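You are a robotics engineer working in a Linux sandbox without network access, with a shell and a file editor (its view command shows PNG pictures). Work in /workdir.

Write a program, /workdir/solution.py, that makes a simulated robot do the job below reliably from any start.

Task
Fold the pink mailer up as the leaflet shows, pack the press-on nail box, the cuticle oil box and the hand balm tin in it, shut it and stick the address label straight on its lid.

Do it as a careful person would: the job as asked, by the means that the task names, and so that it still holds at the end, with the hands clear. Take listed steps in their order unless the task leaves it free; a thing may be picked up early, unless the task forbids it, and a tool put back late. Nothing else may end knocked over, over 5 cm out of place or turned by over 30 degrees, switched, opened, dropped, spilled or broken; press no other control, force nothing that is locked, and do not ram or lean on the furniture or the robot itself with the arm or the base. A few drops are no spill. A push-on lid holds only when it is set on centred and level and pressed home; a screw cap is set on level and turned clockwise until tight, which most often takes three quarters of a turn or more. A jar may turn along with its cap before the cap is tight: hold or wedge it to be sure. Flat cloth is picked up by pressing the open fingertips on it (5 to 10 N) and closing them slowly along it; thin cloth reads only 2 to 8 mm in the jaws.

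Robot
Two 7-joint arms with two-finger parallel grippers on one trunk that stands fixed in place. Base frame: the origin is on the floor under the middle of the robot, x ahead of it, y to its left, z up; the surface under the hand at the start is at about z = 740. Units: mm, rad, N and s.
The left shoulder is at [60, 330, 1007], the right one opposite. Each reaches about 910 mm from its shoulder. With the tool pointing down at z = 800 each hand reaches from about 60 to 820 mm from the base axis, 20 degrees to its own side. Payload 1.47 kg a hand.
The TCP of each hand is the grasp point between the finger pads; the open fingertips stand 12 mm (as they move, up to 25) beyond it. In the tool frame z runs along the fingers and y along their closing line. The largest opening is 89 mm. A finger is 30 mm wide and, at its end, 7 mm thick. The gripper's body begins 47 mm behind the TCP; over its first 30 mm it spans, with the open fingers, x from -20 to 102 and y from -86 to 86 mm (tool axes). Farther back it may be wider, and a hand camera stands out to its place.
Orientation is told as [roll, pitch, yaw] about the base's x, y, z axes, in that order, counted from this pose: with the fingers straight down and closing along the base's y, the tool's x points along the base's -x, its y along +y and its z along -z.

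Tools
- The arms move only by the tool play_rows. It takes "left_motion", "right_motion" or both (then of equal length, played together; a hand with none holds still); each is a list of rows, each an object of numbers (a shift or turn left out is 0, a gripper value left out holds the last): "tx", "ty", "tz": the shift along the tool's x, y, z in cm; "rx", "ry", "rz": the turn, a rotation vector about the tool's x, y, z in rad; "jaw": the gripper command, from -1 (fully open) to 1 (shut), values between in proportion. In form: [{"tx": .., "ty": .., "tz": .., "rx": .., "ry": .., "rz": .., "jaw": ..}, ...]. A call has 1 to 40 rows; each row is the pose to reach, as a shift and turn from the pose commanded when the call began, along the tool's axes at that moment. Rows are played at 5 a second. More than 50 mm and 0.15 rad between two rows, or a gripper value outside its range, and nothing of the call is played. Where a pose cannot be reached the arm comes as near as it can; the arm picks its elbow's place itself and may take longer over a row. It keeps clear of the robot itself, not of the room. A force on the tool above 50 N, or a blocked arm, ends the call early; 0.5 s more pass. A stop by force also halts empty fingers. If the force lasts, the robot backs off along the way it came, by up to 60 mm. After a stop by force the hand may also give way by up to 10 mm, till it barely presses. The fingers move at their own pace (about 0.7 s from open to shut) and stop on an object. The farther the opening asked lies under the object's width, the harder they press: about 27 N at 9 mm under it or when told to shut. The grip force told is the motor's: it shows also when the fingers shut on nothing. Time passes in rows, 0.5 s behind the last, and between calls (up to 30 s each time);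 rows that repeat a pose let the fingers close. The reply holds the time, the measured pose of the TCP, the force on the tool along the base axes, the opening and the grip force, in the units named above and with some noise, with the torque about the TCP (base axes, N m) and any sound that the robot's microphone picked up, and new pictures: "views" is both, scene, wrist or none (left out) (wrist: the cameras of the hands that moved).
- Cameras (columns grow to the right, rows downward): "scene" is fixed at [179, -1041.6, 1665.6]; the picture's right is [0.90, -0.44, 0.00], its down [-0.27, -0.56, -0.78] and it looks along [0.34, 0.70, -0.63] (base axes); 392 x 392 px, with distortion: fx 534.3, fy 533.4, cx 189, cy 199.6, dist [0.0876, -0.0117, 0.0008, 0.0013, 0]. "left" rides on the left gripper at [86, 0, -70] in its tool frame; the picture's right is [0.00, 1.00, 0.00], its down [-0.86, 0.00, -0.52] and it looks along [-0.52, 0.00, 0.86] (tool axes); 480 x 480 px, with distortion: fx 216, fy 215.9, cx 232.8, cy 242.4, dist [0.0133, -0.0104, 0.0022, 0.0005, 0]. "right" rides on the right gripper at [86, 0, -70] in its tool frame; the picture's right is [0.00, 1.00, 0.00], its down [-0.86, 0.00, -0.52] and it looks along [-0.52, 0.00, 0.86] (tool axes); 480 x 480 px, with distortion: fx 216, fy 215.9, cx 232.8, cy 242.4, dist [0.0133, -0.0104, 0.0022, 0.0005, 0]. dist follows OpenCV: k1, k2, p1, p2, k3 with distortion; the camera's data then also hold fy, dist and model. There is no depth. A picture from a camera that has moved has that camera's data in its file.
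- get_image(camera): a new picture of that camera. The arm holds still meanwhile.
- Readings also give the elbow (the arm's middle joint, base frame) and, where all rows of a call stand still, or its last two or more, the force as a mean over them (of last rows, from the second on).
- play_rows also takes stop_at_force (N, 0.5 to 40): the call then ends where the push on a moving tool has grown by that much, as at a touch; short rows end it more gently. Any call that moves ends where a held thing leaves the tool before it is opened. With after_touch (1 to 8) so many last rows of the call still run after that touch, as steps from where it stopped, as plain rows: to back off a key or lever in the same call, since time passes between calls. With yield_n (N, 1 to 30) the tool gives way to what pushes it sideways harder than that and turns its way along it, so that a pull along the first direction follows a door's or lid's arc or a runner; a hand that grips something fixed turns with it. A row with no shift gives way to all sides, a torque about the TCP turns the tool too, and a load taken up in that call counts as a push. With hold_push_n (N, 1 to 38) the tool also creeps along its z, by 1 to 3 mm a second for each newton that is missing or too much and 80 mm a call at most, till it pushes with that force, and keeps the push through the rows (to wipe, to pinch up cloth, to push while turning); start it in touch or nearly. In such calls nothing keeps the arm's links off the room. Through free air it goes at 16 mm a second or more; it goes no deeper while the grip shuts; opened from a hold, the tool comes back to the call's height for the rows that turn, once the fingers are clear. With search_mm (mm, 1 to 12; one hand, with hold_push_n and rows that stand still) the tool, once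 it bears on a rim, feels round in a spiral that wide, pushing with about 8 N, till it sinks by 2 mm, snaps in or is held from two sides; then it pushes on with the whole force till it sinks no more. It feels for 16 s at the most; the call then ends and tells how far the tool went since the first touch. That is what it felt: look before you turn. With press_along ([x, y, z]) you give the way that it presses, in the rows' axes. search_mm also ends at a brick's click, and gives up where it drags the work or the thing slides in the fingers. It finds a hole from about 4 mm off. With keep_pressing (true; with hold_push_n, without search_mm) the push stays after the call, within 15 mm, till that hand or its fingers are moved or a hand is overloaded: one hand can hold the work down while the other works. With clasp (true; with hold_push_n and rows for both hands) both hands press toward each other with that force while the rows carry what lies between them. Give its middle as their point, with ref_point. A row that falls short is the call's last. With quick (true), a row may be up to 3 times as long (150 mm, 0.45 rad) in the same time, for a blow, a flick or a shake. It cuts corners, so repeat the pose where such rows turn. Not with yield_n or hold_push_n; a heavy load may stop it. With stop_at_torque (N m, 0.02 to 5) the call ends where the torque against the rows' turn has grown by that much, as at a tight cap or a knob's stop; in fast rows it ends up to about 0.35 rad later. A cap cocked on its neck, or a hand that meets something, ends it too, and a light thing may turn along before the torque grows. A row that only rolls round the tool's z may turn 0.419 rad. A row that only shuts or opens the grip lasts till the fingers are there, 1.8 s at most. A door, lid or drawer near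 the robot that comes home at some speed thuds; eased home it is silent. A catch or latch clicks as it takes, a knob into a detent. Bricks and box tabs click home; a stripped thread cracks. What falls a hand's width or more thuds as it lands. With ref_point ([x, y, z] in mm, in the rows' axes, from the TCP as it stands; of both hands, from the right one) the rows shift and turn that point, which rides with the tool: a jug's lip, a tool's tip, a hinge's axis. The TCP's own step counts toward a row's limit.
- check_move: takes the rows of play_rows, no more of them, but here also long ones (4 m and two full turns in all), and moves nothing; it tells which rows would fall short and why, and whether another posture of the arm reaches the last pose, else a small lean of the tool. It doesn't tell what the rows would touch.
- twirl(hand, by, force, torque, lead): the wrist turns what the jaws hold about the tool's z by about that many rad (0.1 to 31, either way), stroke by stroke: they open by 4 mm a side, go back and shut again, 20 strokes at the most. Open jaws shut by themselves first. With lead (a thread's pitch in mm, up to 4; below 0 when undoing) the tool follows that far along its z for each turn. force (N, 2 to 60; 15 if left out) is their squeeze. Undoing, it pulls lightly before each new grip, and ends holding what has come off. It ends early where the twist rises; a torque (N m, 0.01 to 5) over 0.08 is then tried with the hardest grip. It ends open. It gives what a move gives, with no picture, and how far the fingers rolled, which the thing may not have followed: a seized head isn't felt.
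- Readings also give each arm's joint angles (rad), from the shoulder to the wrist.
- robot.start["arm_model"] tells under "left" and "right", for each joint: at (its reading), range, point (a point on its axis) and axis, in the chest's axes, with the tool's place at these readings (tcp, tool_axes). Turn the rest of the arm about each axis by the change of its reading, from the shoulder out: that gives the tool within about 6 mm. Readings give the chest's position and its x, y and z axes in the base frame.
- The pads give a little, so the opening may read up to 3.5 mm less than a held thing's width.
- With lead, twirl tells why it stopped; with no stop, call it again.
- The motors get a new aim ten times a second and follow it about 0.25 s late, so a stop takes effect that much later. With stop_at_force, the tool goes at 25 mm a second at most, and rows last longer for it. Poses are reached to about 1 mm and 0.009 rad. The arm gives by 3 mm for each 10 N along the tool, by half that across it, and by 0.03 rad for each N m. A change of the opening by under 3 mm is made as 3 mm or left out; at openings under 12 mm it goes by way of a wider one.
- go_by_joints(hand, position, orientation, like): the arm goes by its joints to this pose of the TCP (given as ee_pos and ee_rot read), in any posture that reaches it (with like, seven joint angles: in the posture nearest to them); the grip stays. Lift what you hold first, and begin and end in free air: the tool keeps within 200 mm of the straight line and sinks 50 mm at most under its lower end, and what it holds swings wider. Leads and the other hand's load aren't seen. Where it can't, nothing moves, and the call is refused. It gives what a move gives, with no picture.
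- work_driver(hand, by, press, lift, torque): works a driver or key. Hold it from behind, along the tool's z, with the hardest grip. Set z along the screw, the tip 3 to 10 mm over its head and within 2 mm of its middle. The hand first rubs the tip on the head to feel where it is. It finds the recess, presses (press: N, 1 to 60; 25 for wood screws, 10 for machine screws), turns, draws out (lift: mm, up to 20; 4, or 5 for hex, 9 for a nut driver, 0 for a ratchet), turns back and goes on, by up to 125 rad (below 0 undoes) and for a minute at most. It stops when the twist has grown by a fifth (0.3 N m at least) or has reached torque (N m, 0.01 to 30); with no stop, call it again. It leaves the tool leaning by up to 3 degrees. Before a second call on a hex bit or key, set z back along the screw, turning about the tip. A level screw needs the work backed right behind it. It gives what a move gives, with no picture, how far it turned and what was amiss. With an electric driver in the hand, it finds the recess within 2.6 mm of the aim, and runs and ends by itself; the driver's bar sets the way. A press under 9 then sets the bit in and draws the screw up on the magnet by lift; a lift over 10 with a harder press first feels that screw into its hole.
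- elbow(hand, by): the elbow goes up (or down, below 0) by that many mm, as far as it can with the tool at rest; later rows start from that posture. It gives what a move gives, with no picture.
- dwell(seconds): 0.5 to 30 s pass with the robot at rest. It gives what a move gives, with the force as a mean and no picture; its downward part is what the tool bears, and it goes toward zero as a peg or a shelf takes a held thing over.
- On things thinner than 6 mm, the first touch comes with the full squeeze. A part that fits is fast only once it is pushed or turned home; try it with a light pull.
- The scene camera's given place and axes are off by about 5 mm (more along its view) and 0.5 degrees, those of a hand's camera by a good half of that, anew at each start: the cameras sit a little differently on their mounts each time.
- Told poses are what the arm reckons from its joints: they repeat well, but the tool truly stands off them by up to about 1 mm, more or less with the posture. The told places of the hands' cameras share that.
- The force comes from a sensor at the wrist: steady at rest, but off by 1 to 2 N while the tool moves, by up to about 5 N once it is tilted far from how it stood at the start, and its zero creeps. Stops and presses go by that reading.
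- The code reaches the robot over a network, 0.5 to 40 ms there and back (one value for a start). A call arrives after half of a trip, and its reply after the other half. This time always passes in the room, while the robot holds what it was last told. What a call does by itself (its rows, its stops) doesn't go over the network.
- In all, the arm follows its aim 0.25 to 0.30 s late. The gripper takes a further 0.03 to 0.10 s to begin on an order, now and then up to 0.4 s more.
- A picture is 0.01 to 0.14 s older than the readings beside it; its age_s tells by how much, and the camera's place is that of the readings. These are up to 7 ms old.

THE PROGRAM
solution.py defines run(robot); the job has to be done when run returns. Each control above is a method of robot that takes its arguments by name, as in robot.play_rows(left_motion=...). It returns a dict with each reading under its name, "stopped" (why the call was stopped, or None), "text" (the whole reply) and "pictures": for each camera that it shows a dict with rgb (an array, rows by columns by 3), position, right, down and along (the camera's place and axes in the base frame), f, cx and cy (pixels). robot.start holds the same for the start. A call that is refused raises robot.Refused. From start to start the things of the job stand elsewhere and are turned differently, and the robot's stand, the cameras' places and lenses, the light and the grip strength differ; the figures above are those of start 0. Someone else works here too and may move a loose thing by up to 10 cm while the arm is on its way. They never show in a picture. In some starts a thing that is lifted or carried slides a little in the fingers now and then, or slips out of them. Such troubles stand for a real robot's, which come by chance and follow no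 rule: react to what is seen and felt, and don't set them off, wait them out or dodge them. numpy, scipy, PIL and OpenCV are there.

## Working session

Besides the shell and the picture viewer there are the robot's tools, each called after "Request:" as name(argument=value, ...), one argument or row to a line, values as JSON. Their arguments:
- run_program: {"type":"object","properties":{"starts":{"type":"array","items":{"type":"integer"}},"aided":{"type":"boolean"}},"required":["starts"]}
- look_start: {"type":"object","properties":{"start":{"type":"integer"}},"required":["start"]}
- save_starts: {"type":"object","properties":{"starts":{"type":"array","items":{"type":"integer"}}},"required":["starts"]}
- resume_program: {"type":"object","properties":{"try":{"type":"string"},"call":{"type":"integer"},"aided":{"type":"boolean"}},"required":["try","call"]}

Start 0 reads:
time: 0.0
left_ee_pos: [443.8, 131.5, 1038.8]
left_ee_rot: [0.0, 0.0, 0.0]
left_force: [0.0, 0.0, 0.0]
left_ft_torque: [0.0, 0.0, 0.0]
left_grip_width: 88.8
left_finger_force: 0.0
left_joint angles: [0.897, -0.173, -0.386, 2.007, -0.068, 1.297, -2.608]
left_elbow: [74.1, 344.0, 1304.1]
right_ee_pos: [536.8, -245.7, 987.2]
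right_ee_rot: [0.002, 0.0, -0.004]
right_force: [0.0, 0.0, 0.0]
right_ft_torque: [0.0, 0.0, 0.0]
right_grip_width: 88.8
right_finger_force: 0.2
right_joint angles: [-1.211, 0.435, 1.58, 1.92, -0.456, 1.258, -2.62]
right_elbow: [152.1, -427.1, 1273.0]
chest position: [-0.1, 0.2, 1007.1]
chest axes: [[1.0, -0.0002, 0.0], [0.0002, 1.0, 0.0], [0.0, 0.0, 1.0]]
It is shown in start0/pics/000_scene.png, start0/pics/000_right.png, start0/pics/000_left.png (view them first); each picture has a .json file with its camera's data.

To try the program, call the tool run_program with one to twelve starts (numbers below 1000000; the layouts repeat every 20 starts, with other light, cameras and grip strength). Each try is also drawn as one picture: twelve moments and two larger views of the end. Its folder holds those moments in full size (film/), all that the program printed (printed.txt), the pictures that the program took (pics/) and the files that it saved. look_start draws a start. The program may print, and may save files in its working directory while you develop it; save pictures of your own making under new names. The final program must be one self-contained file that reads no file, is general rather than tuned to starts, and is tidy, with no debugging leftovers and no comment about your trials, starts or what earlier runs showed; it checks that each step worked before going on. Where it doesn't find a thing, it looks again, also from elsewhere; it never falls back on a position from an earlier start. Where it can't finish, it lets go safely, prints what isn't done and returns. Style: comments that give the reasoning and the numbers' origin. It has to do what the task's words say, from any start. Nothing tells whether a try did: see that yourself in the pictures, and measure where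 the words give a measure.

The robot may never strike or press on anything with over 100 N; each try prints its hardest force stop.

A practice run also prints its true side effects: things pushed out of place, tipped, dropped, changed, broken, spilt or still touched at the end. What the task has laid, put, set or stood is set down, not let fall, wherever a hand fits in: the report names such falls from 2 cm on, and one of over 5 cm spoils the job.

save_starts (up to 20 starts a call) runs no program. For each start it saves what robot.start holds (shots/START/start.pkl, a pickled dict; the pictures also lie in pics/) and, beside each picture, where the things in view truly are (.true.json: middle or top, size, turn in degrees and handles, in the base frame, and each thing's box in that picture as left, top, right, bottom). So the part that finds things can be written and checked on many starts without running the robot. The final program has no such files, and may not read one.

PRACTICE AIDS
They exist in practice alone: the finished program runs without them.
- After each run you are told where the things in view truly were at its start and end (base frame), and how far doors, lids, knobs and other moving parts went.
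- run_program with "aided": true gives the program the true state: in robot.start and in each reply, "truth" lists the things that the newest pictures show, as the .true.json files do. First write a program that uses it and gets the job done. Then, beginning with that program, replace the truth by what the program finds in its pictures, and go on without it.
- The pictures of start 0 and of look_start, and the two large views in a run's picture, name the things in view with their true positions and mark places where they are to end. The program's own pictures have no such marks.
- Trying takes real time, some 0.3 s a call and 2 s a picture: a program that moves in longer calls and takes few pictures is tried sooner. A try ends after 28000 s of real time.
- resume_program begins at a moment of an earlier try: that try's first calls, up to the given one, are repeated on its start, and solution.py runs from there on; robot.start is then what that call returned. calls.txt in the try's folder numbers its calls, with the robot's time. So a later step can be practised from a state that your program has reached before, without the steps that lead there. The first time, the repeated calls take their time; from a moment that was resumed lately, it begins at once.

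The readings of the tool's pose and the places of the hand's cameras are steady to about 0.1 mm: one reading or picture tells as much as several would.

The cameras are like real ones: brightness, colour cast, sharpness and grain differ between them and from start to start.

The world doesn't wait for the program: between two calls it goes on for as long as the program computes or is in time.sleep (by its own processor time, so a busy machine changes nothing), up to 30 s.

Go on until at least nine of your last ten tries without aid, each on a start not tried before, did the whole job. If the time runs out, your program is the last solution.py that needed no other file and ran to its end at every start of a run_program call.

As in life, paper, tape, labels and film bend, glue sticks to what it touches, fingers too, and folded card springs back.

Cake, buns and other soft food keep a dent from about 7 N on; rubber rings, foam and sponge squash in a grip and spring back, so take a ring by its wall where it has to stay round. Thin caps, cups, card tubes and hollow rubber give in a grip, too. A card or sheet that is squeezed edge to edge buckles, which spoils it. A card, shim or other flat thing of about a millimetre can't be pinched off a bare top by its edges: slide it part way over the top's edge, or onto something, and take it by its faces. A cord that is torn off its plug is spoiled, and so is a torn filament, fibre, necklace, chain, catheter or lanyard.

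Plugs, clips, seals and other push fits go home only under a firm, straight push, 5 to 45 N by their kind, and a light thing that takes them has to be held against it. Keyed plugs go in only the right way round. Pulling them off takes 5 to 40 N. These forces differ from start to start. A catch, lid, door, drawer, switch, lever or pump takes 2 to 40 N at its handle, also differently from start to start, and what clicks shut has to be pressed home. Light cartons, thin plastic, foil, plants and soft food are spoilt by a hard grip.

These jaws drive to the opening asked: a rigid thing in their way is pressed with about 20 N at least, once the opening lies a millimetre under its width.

```bash
cd /workdir; ls -laR . | head -50; cat start0/pics/*.json; nproc; free -g; python3 -V; python3 -c "import cv2, scipy, numpy; print(cv2.__version__, scipy.__version__, numpy.__version__)"
```

```text
.:
total 16
drwxr-xr-x  4 agent agent 4096 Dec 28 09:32 .
drwxr-xr-x 22 root  root  4096 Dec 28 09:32 ..
drwxr-xr-x  2 agent agent 4096 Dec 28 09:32 pics
drwxr-xr-x  3 agent agent 4096 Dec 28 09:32 start0

./pics:
total 8
drwxr-xr-x 2 agent agent 4096 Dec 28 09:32 .
drwxr-xr-x 4 agent agent 4096 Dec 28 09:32 ..

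./start0:
total 12
drwxr-xr-x 3 agent agent 4096 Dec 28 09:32 .
drwxr-xr-x 4 agent agent 4096 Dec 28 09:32 ..
drwxr-xr-x 2 agent agent 4096 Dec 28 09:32 pics

./start0/pics:
total 928
drwxr-xr-x 2 agent agent   4096 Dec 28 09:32 .
drwxr-xr-x 3 agent agent   4096 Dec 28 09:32 ..
-rw-r--r-- 1 agent agent    270 Jan  1  1970 000_left.json
-rw-r--r-- 1 agent agent 343049 Jan  1  1970 000_left.png
-rw-r--r-- 1 agent agent    274 Jan  1  1970 000_right.json
-rw-r--r-- 1 agent agent 339619 Jan  1  1970 000_right.png
-rw-r--r-- 1 agent agent    274 Jan  1  1970 000_scene.json
-rw-r--r-- 1 agent agent 241829 Jan  1  1970 000_scene.png
{"position": [358.5, 132.0, 1109.1], "right": [0.0013, 1.0, -0.0021], "down": [0.8552, -0.0, 0.5183], "along": [0.5183, -0.0025, -0.8552], "f": 216.0, "cx": 232.8, "cy": 242.4, "fy": 215.9, "dist": [0.0133, -0.0104, 0.0022, 0.0005, 0], "model": "radial", "age_s": 0.031}{"position": [451.0, -245.9, 1057.4], "right": [0.0038, 1.0, -0.0002], "down": [0.8555, -0.0032, 0.5178], "along": [0.5178, -0.0022, -0.8555], "f": 216.0, "cx": 232.8, "cy": 242.4, "fy": 215.9, "dist": [0.0133, -0.0104, 0.0022, 0.0005, 0], "model": "radial", "age_s": 0.044}{"position": [179.0, -1041.6, 1665.6], "right": [0.8997, -0.4364, 0.0], "down": [-0.273, -0.5627, -0.7803], "along": [0.3405, 0.702, -0.6255], "f": 534.3, "cx": 189.0, "cy": 199.6, "fy": 533.4, "dist": [0.0876, -0.0117, 0.0008, 0.0013, 0], "model": "radial", "age_s": 0.084}2
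               total        used        free      shared  buff/cache   available
Mem:               3           0           3           0           0           3
Swap:              0           0           0
Python 3.13.15
4.12.0 1.16.1 2.3.5
```

View /workdir/start0/pics/000_scene.png

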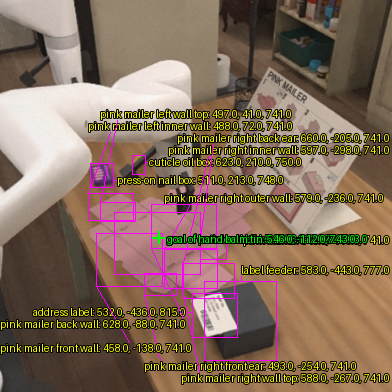

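View /workdir/start0/pics/000_right.png

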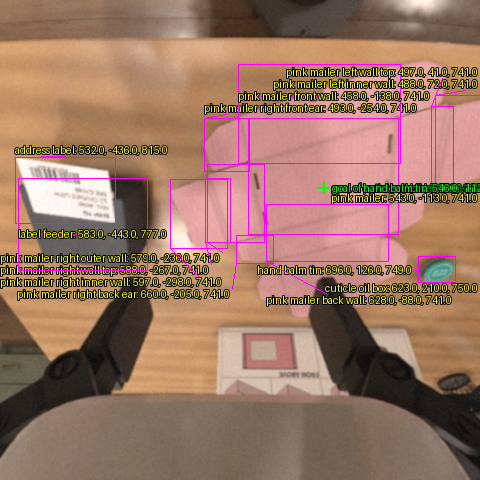

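View /workdir/start0/pics/000_left.png

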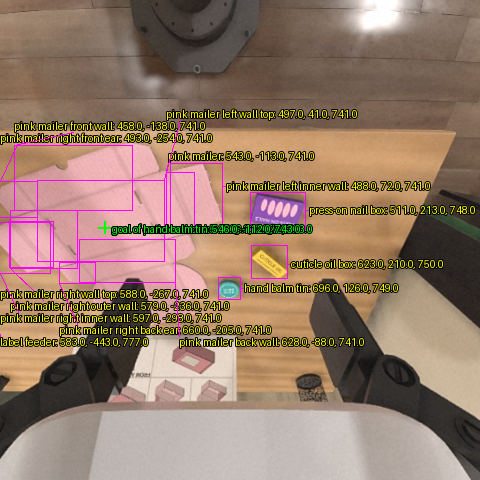

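Request:
save_starts(
  starts=[0,1,2,3,4,5,6,7,8,9,10,11,12,13,14,15,16,17,18,19],
)

```text
shots/0: start.pkl, pics/000_scene.true.json, pics/000_right.true.json, pics/000_left.true.json
shots/1: start.pkl, pics/000_scene.true.json, pics/000_right.true.json, pics/000_left.true.json
shots/2: start.pkl, pics/000_scene.true.json, pics/000_right.true.json, pics/000_left.true.json
shots/3: start.pkl, pics/000_scene.true.json, pics/000_right.true.json, pics/000_left.true.json
shots/4: start.pkl, pics/000_scene.true.json, pics/000_right.true.json, pics/000_left.true.json
shots/5: start.pkl, pics/000_scene.true.json, pics/000_right.true.json, pics/000_left.true.json
shots/6: start.pkl, pics/000_scene.true.json, pics/000_right.true.json, pics/000_left.true.json
shots/7: start.pkl, pics/000_scene.true.json, pics/000_right.true.json, pics/000_left.true.json
shots/8: start.pkl, pics/000_scene.true.json, pics/000_right.true.json, pics/000_left.true.json
shots/9: start.pkl, pics/000_scene.true.json, pics/000_right.true.json, pics/000_left.true.json
shots/10: start.pkl, pics/000_scene.true.json, pics/000_right.true.json, pics/000_left.true.json
shots/11: start.pkl, pics/000_scene.true.json, pics/000_right.true.json, pics/000_left.true.json
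shots/12: start.pkl, pics/000_scene.true.json, pics/000_right.true.json, pics/000_left.true.json
shots/13: start.pkl, pics/000_scene.true.json, pics/000_right.true.json, pics/000_left.true.json
shots/14: start.pkl, pics/000_scene.true.json, pics/000_right.true.json, pics/000_left.true.json
shots/15: start.pkl, pics/000_scene.true.json, pics/000_right.true.json, pics/000_left.true.json
shots/16: start.pkl, pics/000_scene.true.json, pics/000_right.true.json, pics/000_left.true.json
shots/17: start.pkl, pics/000_scene.true.json, pics/000_right.true.json, pics/000_left.true.json
shots/18: start.pkl, pics/000_scene.true.json, pics/000_right.true.json, pics/000_left.true.json
shots/19: start.pkl, pics/000_scene.true.json, pics/000_right.true.json, pics/000_left.true.json
```

```bash
cd /workdir; ls -R shots/0; python3 - <<'E'
import pickle, json
s=pickle.load(open('shots/0/start.pkl','rb'))
for k,v in s.items():
    if k=='pictures':
        for c,p in v.items():
            print(c,{a:(b if a!='rgb' else b.shape) for a,b in p.items()})
    else: print(k,':',v)
for c in ['scene','right','left']:
    t=json.load(open(f'shots/0/pics/000_{c}.true.json'))
    print(c)
    if isinstance(t,dict):
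        for k,v in t.items(): print(k,v)
    else:
        for v in t: print(v)
E
```

```text
shots/0:
pics
start.pkl

shots/0/pics:
000_left.json
000_left.png
000_left.true.json
000_right.json
000_right.png
000_right.true.json
000_scene.json
000_scene.png
000_scene.true.json
stopped : None
text : time: 0.0
left_ee_pos: [443.8, 131.5, 1038.8]
left_ee_rot: [0.0, 0.0, 0.0]
left_force: [0.0, 0.0, 0.0]
left_ft_torque: [0.0, 0.0, 0.0]
left_grip_width: 88.8
left_finger_force: 0.0
left_joint angles: [0.897, -0.173, -0.386, 2.007, -0.068, 1.297, -2.608]
left_elbow: [74.1, 344.0, 1304.1]
right_ee_pos: [536.8, -245.7, 987.2]
right_ee_rot: [0.002, 0.0, -0.004]
right_force: [0.0, 0.0, 0.0]
right_ft_torque: [0.0, 0.0, 0.0]
right_grip_width: 88.8
right_finger_force: 0.2
right_joint angles: [-1.211, 0.435, 1.58, 1.92, -0.456, 1.258, -2.62]
right_elbow: [152.1, -427.1, 1273.0]
chest position: [-0.1, 0.2, 1007.1]
chest axes: [[1.0, -0.0002, 0.0], [0.0002, 1.0, 0.0], [0.0, 0.0, 1.0]]
time : 0.0
left_ee_pos : [443.8, 131.5, 1038.8]
left_ee_rot : [0.0, 0.0, 0.0]
left_force : [0.0, 0.0, 0.0]
left_ft_torque : [0.0, 0.0, 0.0]
left_grip_width : 88.8
left_finger_force : 0.0
left_joint angles : [0.897, -0.173, -0.386, 2.007, -0.068, 1.297, -2.608]
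left_elbow : [74.1, 344.0, 1304.1]
right_ee_pos : [536.8, -245.7, 987.2]
right_ee_rot : [0.002, 0.0, -0.004]
right_force : [0.0, 0.0, 0.0]
right_ft_torque : [0.0, 0.0, 0.0]
right_grip_width : 88.8
right_finger_force : 0.2
right_joint angles : [-1.211, 0.435, 1.58, 1.92, -0.456, 1.258, -2.62]
right_elbow : [152.1, -427.1, 1273.0]
chest position : [-0.1, 0.2, 1007.1]
chest axes : [[1.0, -0.0002, 0.0], [0.0002, 1.0, 0.0], [0.0, 0.0, 1.0]]
scene {'position': array([  179. , -1041.6,  1665.6]), 'right': array([ 0.8997, -0.4364,  0.    ]), 'down': array([-0.273 , -0.5627, -0.7803]), 'along': array([ 0.3405,  0.702 , -0.6255]), 'f': 534.3, 'cx': 189.0, 'cy': 199.6, 'fy': 533.4, 'dist': array([ 0.0876, -0.0117,  0.0008,  0.0013,  0.    ]), 'model': 'radial', 'age_s': 0.084, 'rgb': (392, 392, 3)}
right {'position': array([ 451. , -245.9, 1057.4]), 'right': array([ 3.8e-03,  1.0e+00, -2.0e-04]), 'down': array([ 0.8555, -0.0032,  0.5178]), 'along': array([ 0.5178, -0.0022, -0.8555]), 'f': 216.0, 'cx': 232.8, 'cy': 242.4, 'fy': 215.9, 'dist': array([ 0.0133, -0.0104,  0.0022,  0.0005,  0.    ]), 'model': 'radial', 'age_s': 0.044, 'rgb': (480, 480, 3)}
left {'position': array([ 358.5,  132. , 1109.1]), 'right': array([ 0.0013,  1.    , -0.0021]), 'down': array([ 0.8552, -0.    ,  0.5183]), 'along': array([ 0.5183, -0.0025, -0.8552]), 'f': 216.0, 'cx': 232.8, 'cy': 242.4, 'fy': 215.9, 'dist': array([ 0.0133, -0.0104,  0.0022,  0.0005,  0.    ]), 'model': 'radial', 'age_s': 0.031, 'rgb': (480, 480, 3)}
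arm_model : {'left': {'at': [0.89658, -0.17331, -0.38607, 2.00678, -0.06737, 1.29608, -2.60752], 'range': [[-3.05433, 3.05433], [-2.02458, 2.05949], [-3.05433, 3.05433], [-0.05236, 3.15905], [-3.05433, 3.05433], [-1.65806, 3.10669], [-3.05433, 3.05433]], 'point': [[60.0, 330.0, 0.0], [60.0, 330.0, 0.0], [28.5, 369.5, 288.6], [73.8, 344.4, 297.0], [378.3, 170.4, 278.5], [378.3, 170.4, 278.5], [443.7, 131.7, 181.5]], 'axis': [[0.0, 0.0, -1.0], [0.7812, 0.6243, 0.0], [0.1076, -0.1347, -0.985], [0.4922, 0.8681, -0.0649], [-0.8285, 0.49, 0.2712], [0.509, 0.8607, -0.0002], [0.0, 0.0002, 1.0]], 'slides': [False, False, False, False, False, False, False], 'tcp': [443.7, 131.6, 31.7], 'tool_axes': [[-1.0, 0.0001, 0.0], [0.0001, 1.0, -0.0002], [0.0, -0.0002, -1.0]]}, 'right': {'at': [-1.21178, 0.43424, 1.58005, 1.92039, -0.45623, 1.25821, -2.62009], 'range': [[-3.05433, 3.05433], [-2.02458, 2.05949], [-3.05433, 3.05433], [-0.05236, 3.15905], [-3.05433, 3.05433], [-1.65806, 3.10669], [-3.05433, 3.05433]], 'point': [[60.0, -330.0, 0.0], [60.0, -330.0, 0.0], [103.3, -445.4, 265.8], [152.3, -426.6, 266.0], [470.8, -283.9, 227.0], [470.8, -283.9, 227.0], [536.8, -246.0, 130.0]], 'axis': [[0.0, 0.0, 1.0], [0.9362, 0.3514, 0.0], [0.1479, -0.3939, 0.9072], [-0.3274, 0.846, 0.4207], [0.8261, 0.4724, -0.3071], [-0.496, 0.8683, 0.0016], [-0.0003, 0.0016, -1.0]], 'slides': [False, False, False, False, False, False, False], 'tcp': [536.7, -245.8, -19.8], 'tool_axes': [[-1.0, 0.0026, 0.0003], [0.0026, 1.0, 0.0016], [-0.0003, 0.0016, -1.0]]}}
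scene
time_s 0.0
things [{'name': 'pink mailer', 'centre': [543.0, -113.0, 741.0], 'size': [196.0, 118.0, 3.0], 'yaw': -74.0, 'tilt': 0, 'foot_top_z': [740.0, 743.0], 'box': [114, 212, 200, 274]}, {'name': 'press-on nail box', 'centre': [511.0, 213.0, 748.0], 'size': [85.0, 52.0, 17.0], 'yaw': -100.0, 'tilt': 0, 'foot_top_z': [740.0, 757.0], 'box': [90, 163, 113, 187]}, {'name': 'pink mailer inside', 'top': [546.0, -112.0, 743.0], 'size': [152.0, 91.0], 'yaw': -74.0}, {'name': 'cuticle oil box', 'centre': [623.0, 210.0, 750.0], 'size': [80.0, 26.0, 20.0], 'yaw': 48.0, 'tilt': 0, 'foot_top_z': [740.0, 760.0], 'box': [132, 155, 145, 174]}, {'name': 'hand balm tin', 'centre': [696.0, 126.0, 749.0], 'size': [50.0, 50.0, 18.0], 'yaw': -86.0, 'tilt': 0, 'foot_top_z': [740.0, 758.0]}, {'name': 'address label', 'centre': [532.0, -436.0, 815.0], 'size': [96.0, 64.0, 0.0], 'yaw': -99.0, 'tilt': 0, 'foot_top_z': [815.0, 816.0], 'box': [192, 293, 237, 337]}, {'name': 'pink mailer right outer wall', 'centre': [579.0, -236.0, 741.0], 'moves': 'turns', 'axis': [-0.96, -0.28, 0.0], 'pivot': [570.0, -207.0, 741.0], 'now': -0.0, 'shut_open': [90.0, 0.0], 'box': [164, 249, 217, 288]}, {'name': 'pink mailer right front ear', 'centre': [493.0, -254.0, 741.0], 'handles': [[503.0, -273.0, 741.0]], 'moves': 'turns', 'axis': [-0.96, -0.28, 0.0], 'pivot': [484.0, -229.0, 741.0], 'now': -0.0, 'shut_open': [90.0, 0.0], 'box': [144, 273, 176, 295]}, {'name': 'pink mailer right wall top', 'centre': [588.0, -267.0, 741.0], 'moves': 'turns', 'axis': [-0.96, -0.28, 0.0], 'pivot': [587.0, -264.0, 741.0], 'now': 0.0, 'shut_open': [90.0, 0.0], 'box': [182, 263, 217, 288]}, {'name': 'pink mailer right inner wall', 'centre': [597.0, -298.0, 741.0], 'handles': [[603.0, -319.0, 741.0]], 'moves': 'turns', 'axis':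 [-0.96, -0.28, 0.0], 'pivot': [589.0, -270.0, 741.0], 'now': 0.0, 'shut_open': [90.0, 0.0], 'box': [183, 263, 234, 298]}, {'name': 'pink mailer right back ear', 'centre': [660.0, -205.0, 741.0], 'handles': [[662.0, -226.0, 741.0]], 'moves': 'turns', 'axis': [-0.96, -0.28, 0.0], 'pivot': [655.0, -179.0, 741.0], 'now': 0.0, 'shut_open': [90.0, 0.0], 'box': [200, 238, 226, 259]}, {'name': 'pink mailer front wall', 'centre': [458.0, -138.0, 741.0], 'moves': 'turns', 'axis': [-0.28, 0.96, 0.0], 'pivot': [486.0, -130.0, 741.0], 'now': 0.0, 'shut_open': [90.0, 0.0], 'box': [96, 233, 162, 286]}, {'name': 'label feeder', 'centre': [583.0, -443.0, 777.0], 'size': [120.0, 118.0, 75.0], 'yaw': -99.0, 'tilt': 0, 'foot_top_z': [740.0, 815.0], 'box': [204, 281, 276, 360]}, {'name': 'pink mailer back wall', 'centre': [628.0, -88.0, 741.0], 'moves': 'turns', 'axis': [0.28, -0.96, 0.0], 'pivot': [599.0, -96.0, 741.0], 'now': -0.0, 'shut_open': [90.0, 0.0], 'box': [151, 204, 216, 248]}, {'name': 'pink mailer left inner wall', 'centre': [488.0, 72.0, 741.0], 'handles': [[482.0, 93.0, 741.0]], 'moves': 'turns', 'axis': [0.96, 0.28, 0.0], 'pivot': [496.0, 44.0, 741.0], 'now': 0.0, 'shut_open': [90.0, 0.0], 'box': [88, 193, 133, 220]}, {'name': 'pink mailer left wall top', 'centre': [497.0, 41.0, 741.0], 'moves': 'turns', 'axis': [0.96, 0.28, 0.0], 'pivot': [498.0, 38.0, 741.0], 'now': 0.0, 'shut_open': [90.0, 0.0], 'box': [100, 202, 135, 221]}]
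right
time_s 0.0
things [{'name': 'pink mailer', 'centre': [543.0, -113.0, 741.0], 'size': [196.0, 118.0, 3.0], 'yaw': -74.0, 'tilt': 0, 'foot_top_z': [740.0, 743.0], 'box': [248, 118, 398, 234]}, {'name': 'press-on nail box', 'centre': [511.0, 213.0, 748.0], 'size': [85.0, 52.0, 17.0], 'yaw': -100.0, 'tilt': 0, 'foot_top_z': [740.0, 757.0]}, {'name': 'pink mailer inside', 'top': [546.0, -112.0, 743.0], 'size': [152.0, 91.0], 'yaw': -74.0}, {'name': 'cuticle oil box', 'centre': [623.0, 210.0, 750.0], 'size': [80.0, 26.0, 20.0], 'yaw': 48.0, 'tilt': 0, 'foot_top_z': [740.0, 760.0], 'box': [485, 218, 495, 241]}, {'name': 'hand balm tin', 'centre': [696.0, 126.0, 749.0], 'size': [50.0, 50.0, 18.0], 'yaw': -86.0, 'tilt': 0, 'foot_top_z': [740.0, 758.0], 'box': [418, 256, 455, 282]}, {'name': 'address label', 'centre': [532.0, -436.0, 815.0], 'size': [96.0, 64.0, 0.0], 'yaw': -99.0, 'tilt': 0, 'foot_top_z': [815.0, 816.0], 'box': [15, 157, 115, 223]}, {'name': 'pink mailer right outer wall', 'centre': [579.0, -236.0, 741.0], 'moves': 'turns', 'axis': [-0.96, -0.28, 0.0], 'pivot': [570.0, -207.0, 741.0], 'now': -0.0, 'shut_open': [90.0, 0.0], 'box': [207, 164, 264, 242]}, {'name': 'pink mailer right front ear', 'centre': [493.0, -254.0, 741.0], 'handles': [[503.0, -273.0, 741.0]], 'moves': 'turns', 'axis': [-0.96, -0.28, 0.0], 'pivot': [484.0, -229.0, 741.0], 'now': -0.0, 'shut_open': [90.0, 0.0], 'box': [204, 118, 249, 171]}, {'name': 'pink mailer right wall top', 'centre': [588.0, -267.0, 741.0], 'moves': 'turns', 'axis': [-0.96, -0.28, 0.0], 'pivot': [587.0, -264.0, 741.0], 'now': 0.0, 'shut_open': [90.0, 0.0], 'box': [205, 178, 230, 242]}, {'name': 'pink mailer right inner wall', 'centre': [597.0, -298.0, 741.0], 'handles': [[603.0, -319.0, 741.0]], 'moves': 'turns', 'axis':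 [-0.96, -0.28, 0.0], 'pivot': [589.0, -270.0, 741.0], 'now': 0.0, 'shut_open': [90.0, 0.0], 'box': [170, 179, 227, 248]}, {'name': 'pink mailer right back ear', 'centre': [660.0, -205.0, 741.0], 'handles': [[662.0, -226.0, 741.0]], 'moves': 'turns', 'axis': [-0.96, -0.28, 0.0], 'pivot': [655.0, -179.0, 741.0], 'now': 0.0, 'shut_open': [90.0, 0.0], 'box': [236, 235, 273, 263]}, {'name': 'pink mailer front wall', 'centre': [458.0, -138.0, 741.0], 'moves': 'turns', 'axis': [-0.28, 0.96, 0.0], 'pivot': [486.0, -130.0, 741.0], 'now': 0.0, 'shut_open': [90.0, 0.0], 'box': [238, 64, 400, 163]}, {'name': 'label feeder', 'centre': [583.0, -443.0, 777.0], 'size': [120.0, 118.0, 75.0], 'yaw': -99.0, 'tilt': 0, 'foot_top_z': [740.0, 815.0], 'box': [18, 178, 147, 270]}, {'name': 'pink mailer back wall', 'centre': [628.0, -88.0, 741.0], 'moves': 'turns', 'axis': [0.28, -0.96, 0.0], 'pivot': [599.0, -96.0, 741.0], 'now': -0.0, 'shut_open': [90.0, 0.0], 'box': [266, 204, 388, 261]}, {'name': 'pink mailer left inner wall', 'centre': [488.0, 72.0, 741.0], 'handles': [[482.0, 93.0, 741.0]], 'moves': 'turns', 'axis': [0.96, 0.28, 0.0], 'pivot': [496.0, 44.0, 741.0], 'now': 0.0, 'shut_open': [90.0, 0.0], 'box': [435, 95, 495, 191]}, {'name': 'pink mailer left wall top', 'centre': [497.0, 41.0, 741.0], 'moves': 'turns', 'axis': [0.96, 0.28, 0.0], 'pivot': [498.0, 38.0, 741.0], 'now': 0.0, 'shut_open': [90.0, 0.0], 'box': [431, 106, 453, 191]}]
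left
time_s 0.0
things [{'name': 'pink mailer', 'centre': [543.0, -113.0, 741.0], 'size': [196.0, 118.0, 3.0], 'yaw': -74.0, 'tilt': 0, 'foot_top_z': [740.0, 743.0], 'box': [37, 180, 164, 261]}, {'name': 'press-on nail box', 'centre': [511.0, 213.0, 748.0], 'size': [85.0, 52.0, 17.0], 'yaw': -100.0, 'tilt': 0, 'foot_top_z': [740.0, 757.0], 'box': [250, 192, 305, 229]}, {'name': 'pink mailer inside', 'top': [546.0, -112.0, 743.0], 'size': [152.0, 91.0], 'yaw': -74.0}, {'name': 'cuticle oil box', 'centre': [623.0, 210.0, 750.0], 'size': [80.0, 26.0, 20.0], 'yaw': 48.0, 'tilt': 0, 'foot_top_z': [740.0, 760.0], 'box': [251, 245, 287, 278]}, {'name': 'hand balm tin', 'centre': [696.0, 126.0, 749.0], 'size': [50.0, 50.0, 18.0], 'yaw': -86.0, 'tilt': 0, 'foot_top_z': [740.0, 758.0], 'box': [218, 277, 240, 299]}, {'name': 'address label', 'centre': [532.0, -436.0, 815.0], 'size': [96.0, 64.0, 0.0], 'yaw': -99.0, 'tilt': 0, 'foot_top_z': [815.0, 816.0]}, {'name': 'pink mailer right outer wall', 'centre': [579.0, -236.0, 741.0], 'moves': 'turns', 'axis': [-0.96, -0.28, 0.0], 'pivot': [570.0, -207.0, 741.0], 'now': -0.0, 'shut_open': [90.0, 0.0], 'box': [10, 210, 77, 268]}, {'name': 'pink mailer right front ear', 'centre': [493.0, -254.0, 741.0], 'handles': [[503.0, -273.0, 741.0]], 'moves': 'turns', 'axis': [-0.96, -0.28, 0.0], 'pivot': [484.0, -229.0, 741.0], 'now': -0.0, 'shut_open': [90.0, 0.0], 'box': [-3, 181, 37, 217]}, {'name': 'pink mailer right wall top', 'centre': [588.0, -267.0, 741.0], 'moves': 'turns', 'axis': [-0.96, -0.28, 0.0], 'pivot': [587.0, -264.0, 741.0], 'now': 0.0, 'shut_open': [90.0, 0.0], 'box': [9, 221, 53, 267]}, {'name': 'pink mailer right inner wall', 'centre': [597.0, -298.0, 741.0], 'handles': [[603.0, -319.0, 741.0]], 'moves': 'turns', 'axis': [-0.96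, -0.28, 0.0], 'pivot': [589.0, -270.0, 741.0], 'now': 0.0, 'shut_open': [90.0, 0.0], 'box': [-13, 222, 50, 273]}, {'name': 'pink mailer right back ear', 'centre': [660.0, -205.0, 741.0], 'handles': [[662.0, -226.0, 741.0]], 'moves': 'turns', 'axis': [-0.96, -0.28, 0.0], 'pivot': [655.0, -179.0, 741.0], 'now': 0.0, 'shut_open': [90.0, 0.0], 'box': [59, 262, 95, 283]}, {'name': 'pink mailer front wall', 'centre': [458.0, -138.0, 741.0], 'moves': 'turns', 'axis': [-0.28, 0.96, 0.0], 'pivot': [486.0, -130.0, 741.0], 'now': 0.0, 'shut_open': [90.0, 0.0], 'box': [14, 145, 132, 210]}, {'name': 'label feeder', 'centre': [583.0, -443.0, 777.0], 'size': [120.0, 118.0, 75.0], 'yaw': -99.0, 'tilt': 0, 'foot_top_z': [740.0, 815.0], 'box': [-29, 237, -12, 281]}, {'name': 'pink mailer back wall', 'centre': [628.0, -88.0, 741.0], 'moves': 'turns', 'axis': [0.28, -0.96, 0.0], 'pivot': [599.0, -96.0, 741.0], 'now': -0.0, 'shut_open': [90.0, 0.0], 'box': [79, 239, 175, 282]}, {'name': 'pink mailer left inner wall', 'centre': [488.0, 72.0, 741.0], 'handles': [[482.0, 93.0, 741.0]], 'moves': 'turns', 'axis': [0.96, 0.28, 0.0], 'pivot': [496.0, 44.0, 741.0], 'now': 0.0, 'shut_open': [90.0, 0.0], 'box': [170, 163, 222, 229]}, {'name': 'pink mailer left wall top', 'centre': [497.0, 41.0, 741.0], 'moves': 'turns', 'axis': [0.96, 0.28, 0.0], 'pivot': [498.0, 38.0, 741.0], 'now': 0.0, 'shut_open': [90.0, 0.0], 'box': [166, 172, 194, 230]}]
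```

```bash
cd /workdir; mkdir -p v; python3 - <<'E'
import cv2, numpy as np
ims=[cv2.imread(f'shots/0/pics/000_{c}.png') for c in ['scene','right','left']]
cv2.imwrite('v/a.png', cv2.resize(ims[0],None,fx=3,fy=3,interpolation=cv2.INTER_CUBIC))
cv2.imwrite('v/b.png', cv2.resize(ims[1],None,fx=2.5,fy=2.5,interpolation=cv2.INTER_CUBIC))
sc=[cv2.imread(f'shots/{i}/pics/000_scene.png') for i in range(20)]
rows=[np.hstack(sc[i*5:i*5+5]) for i in range(4)]
cv2.imwrite('v/c.png', np.vstack(rows))
E
```

```text
(no output)
```

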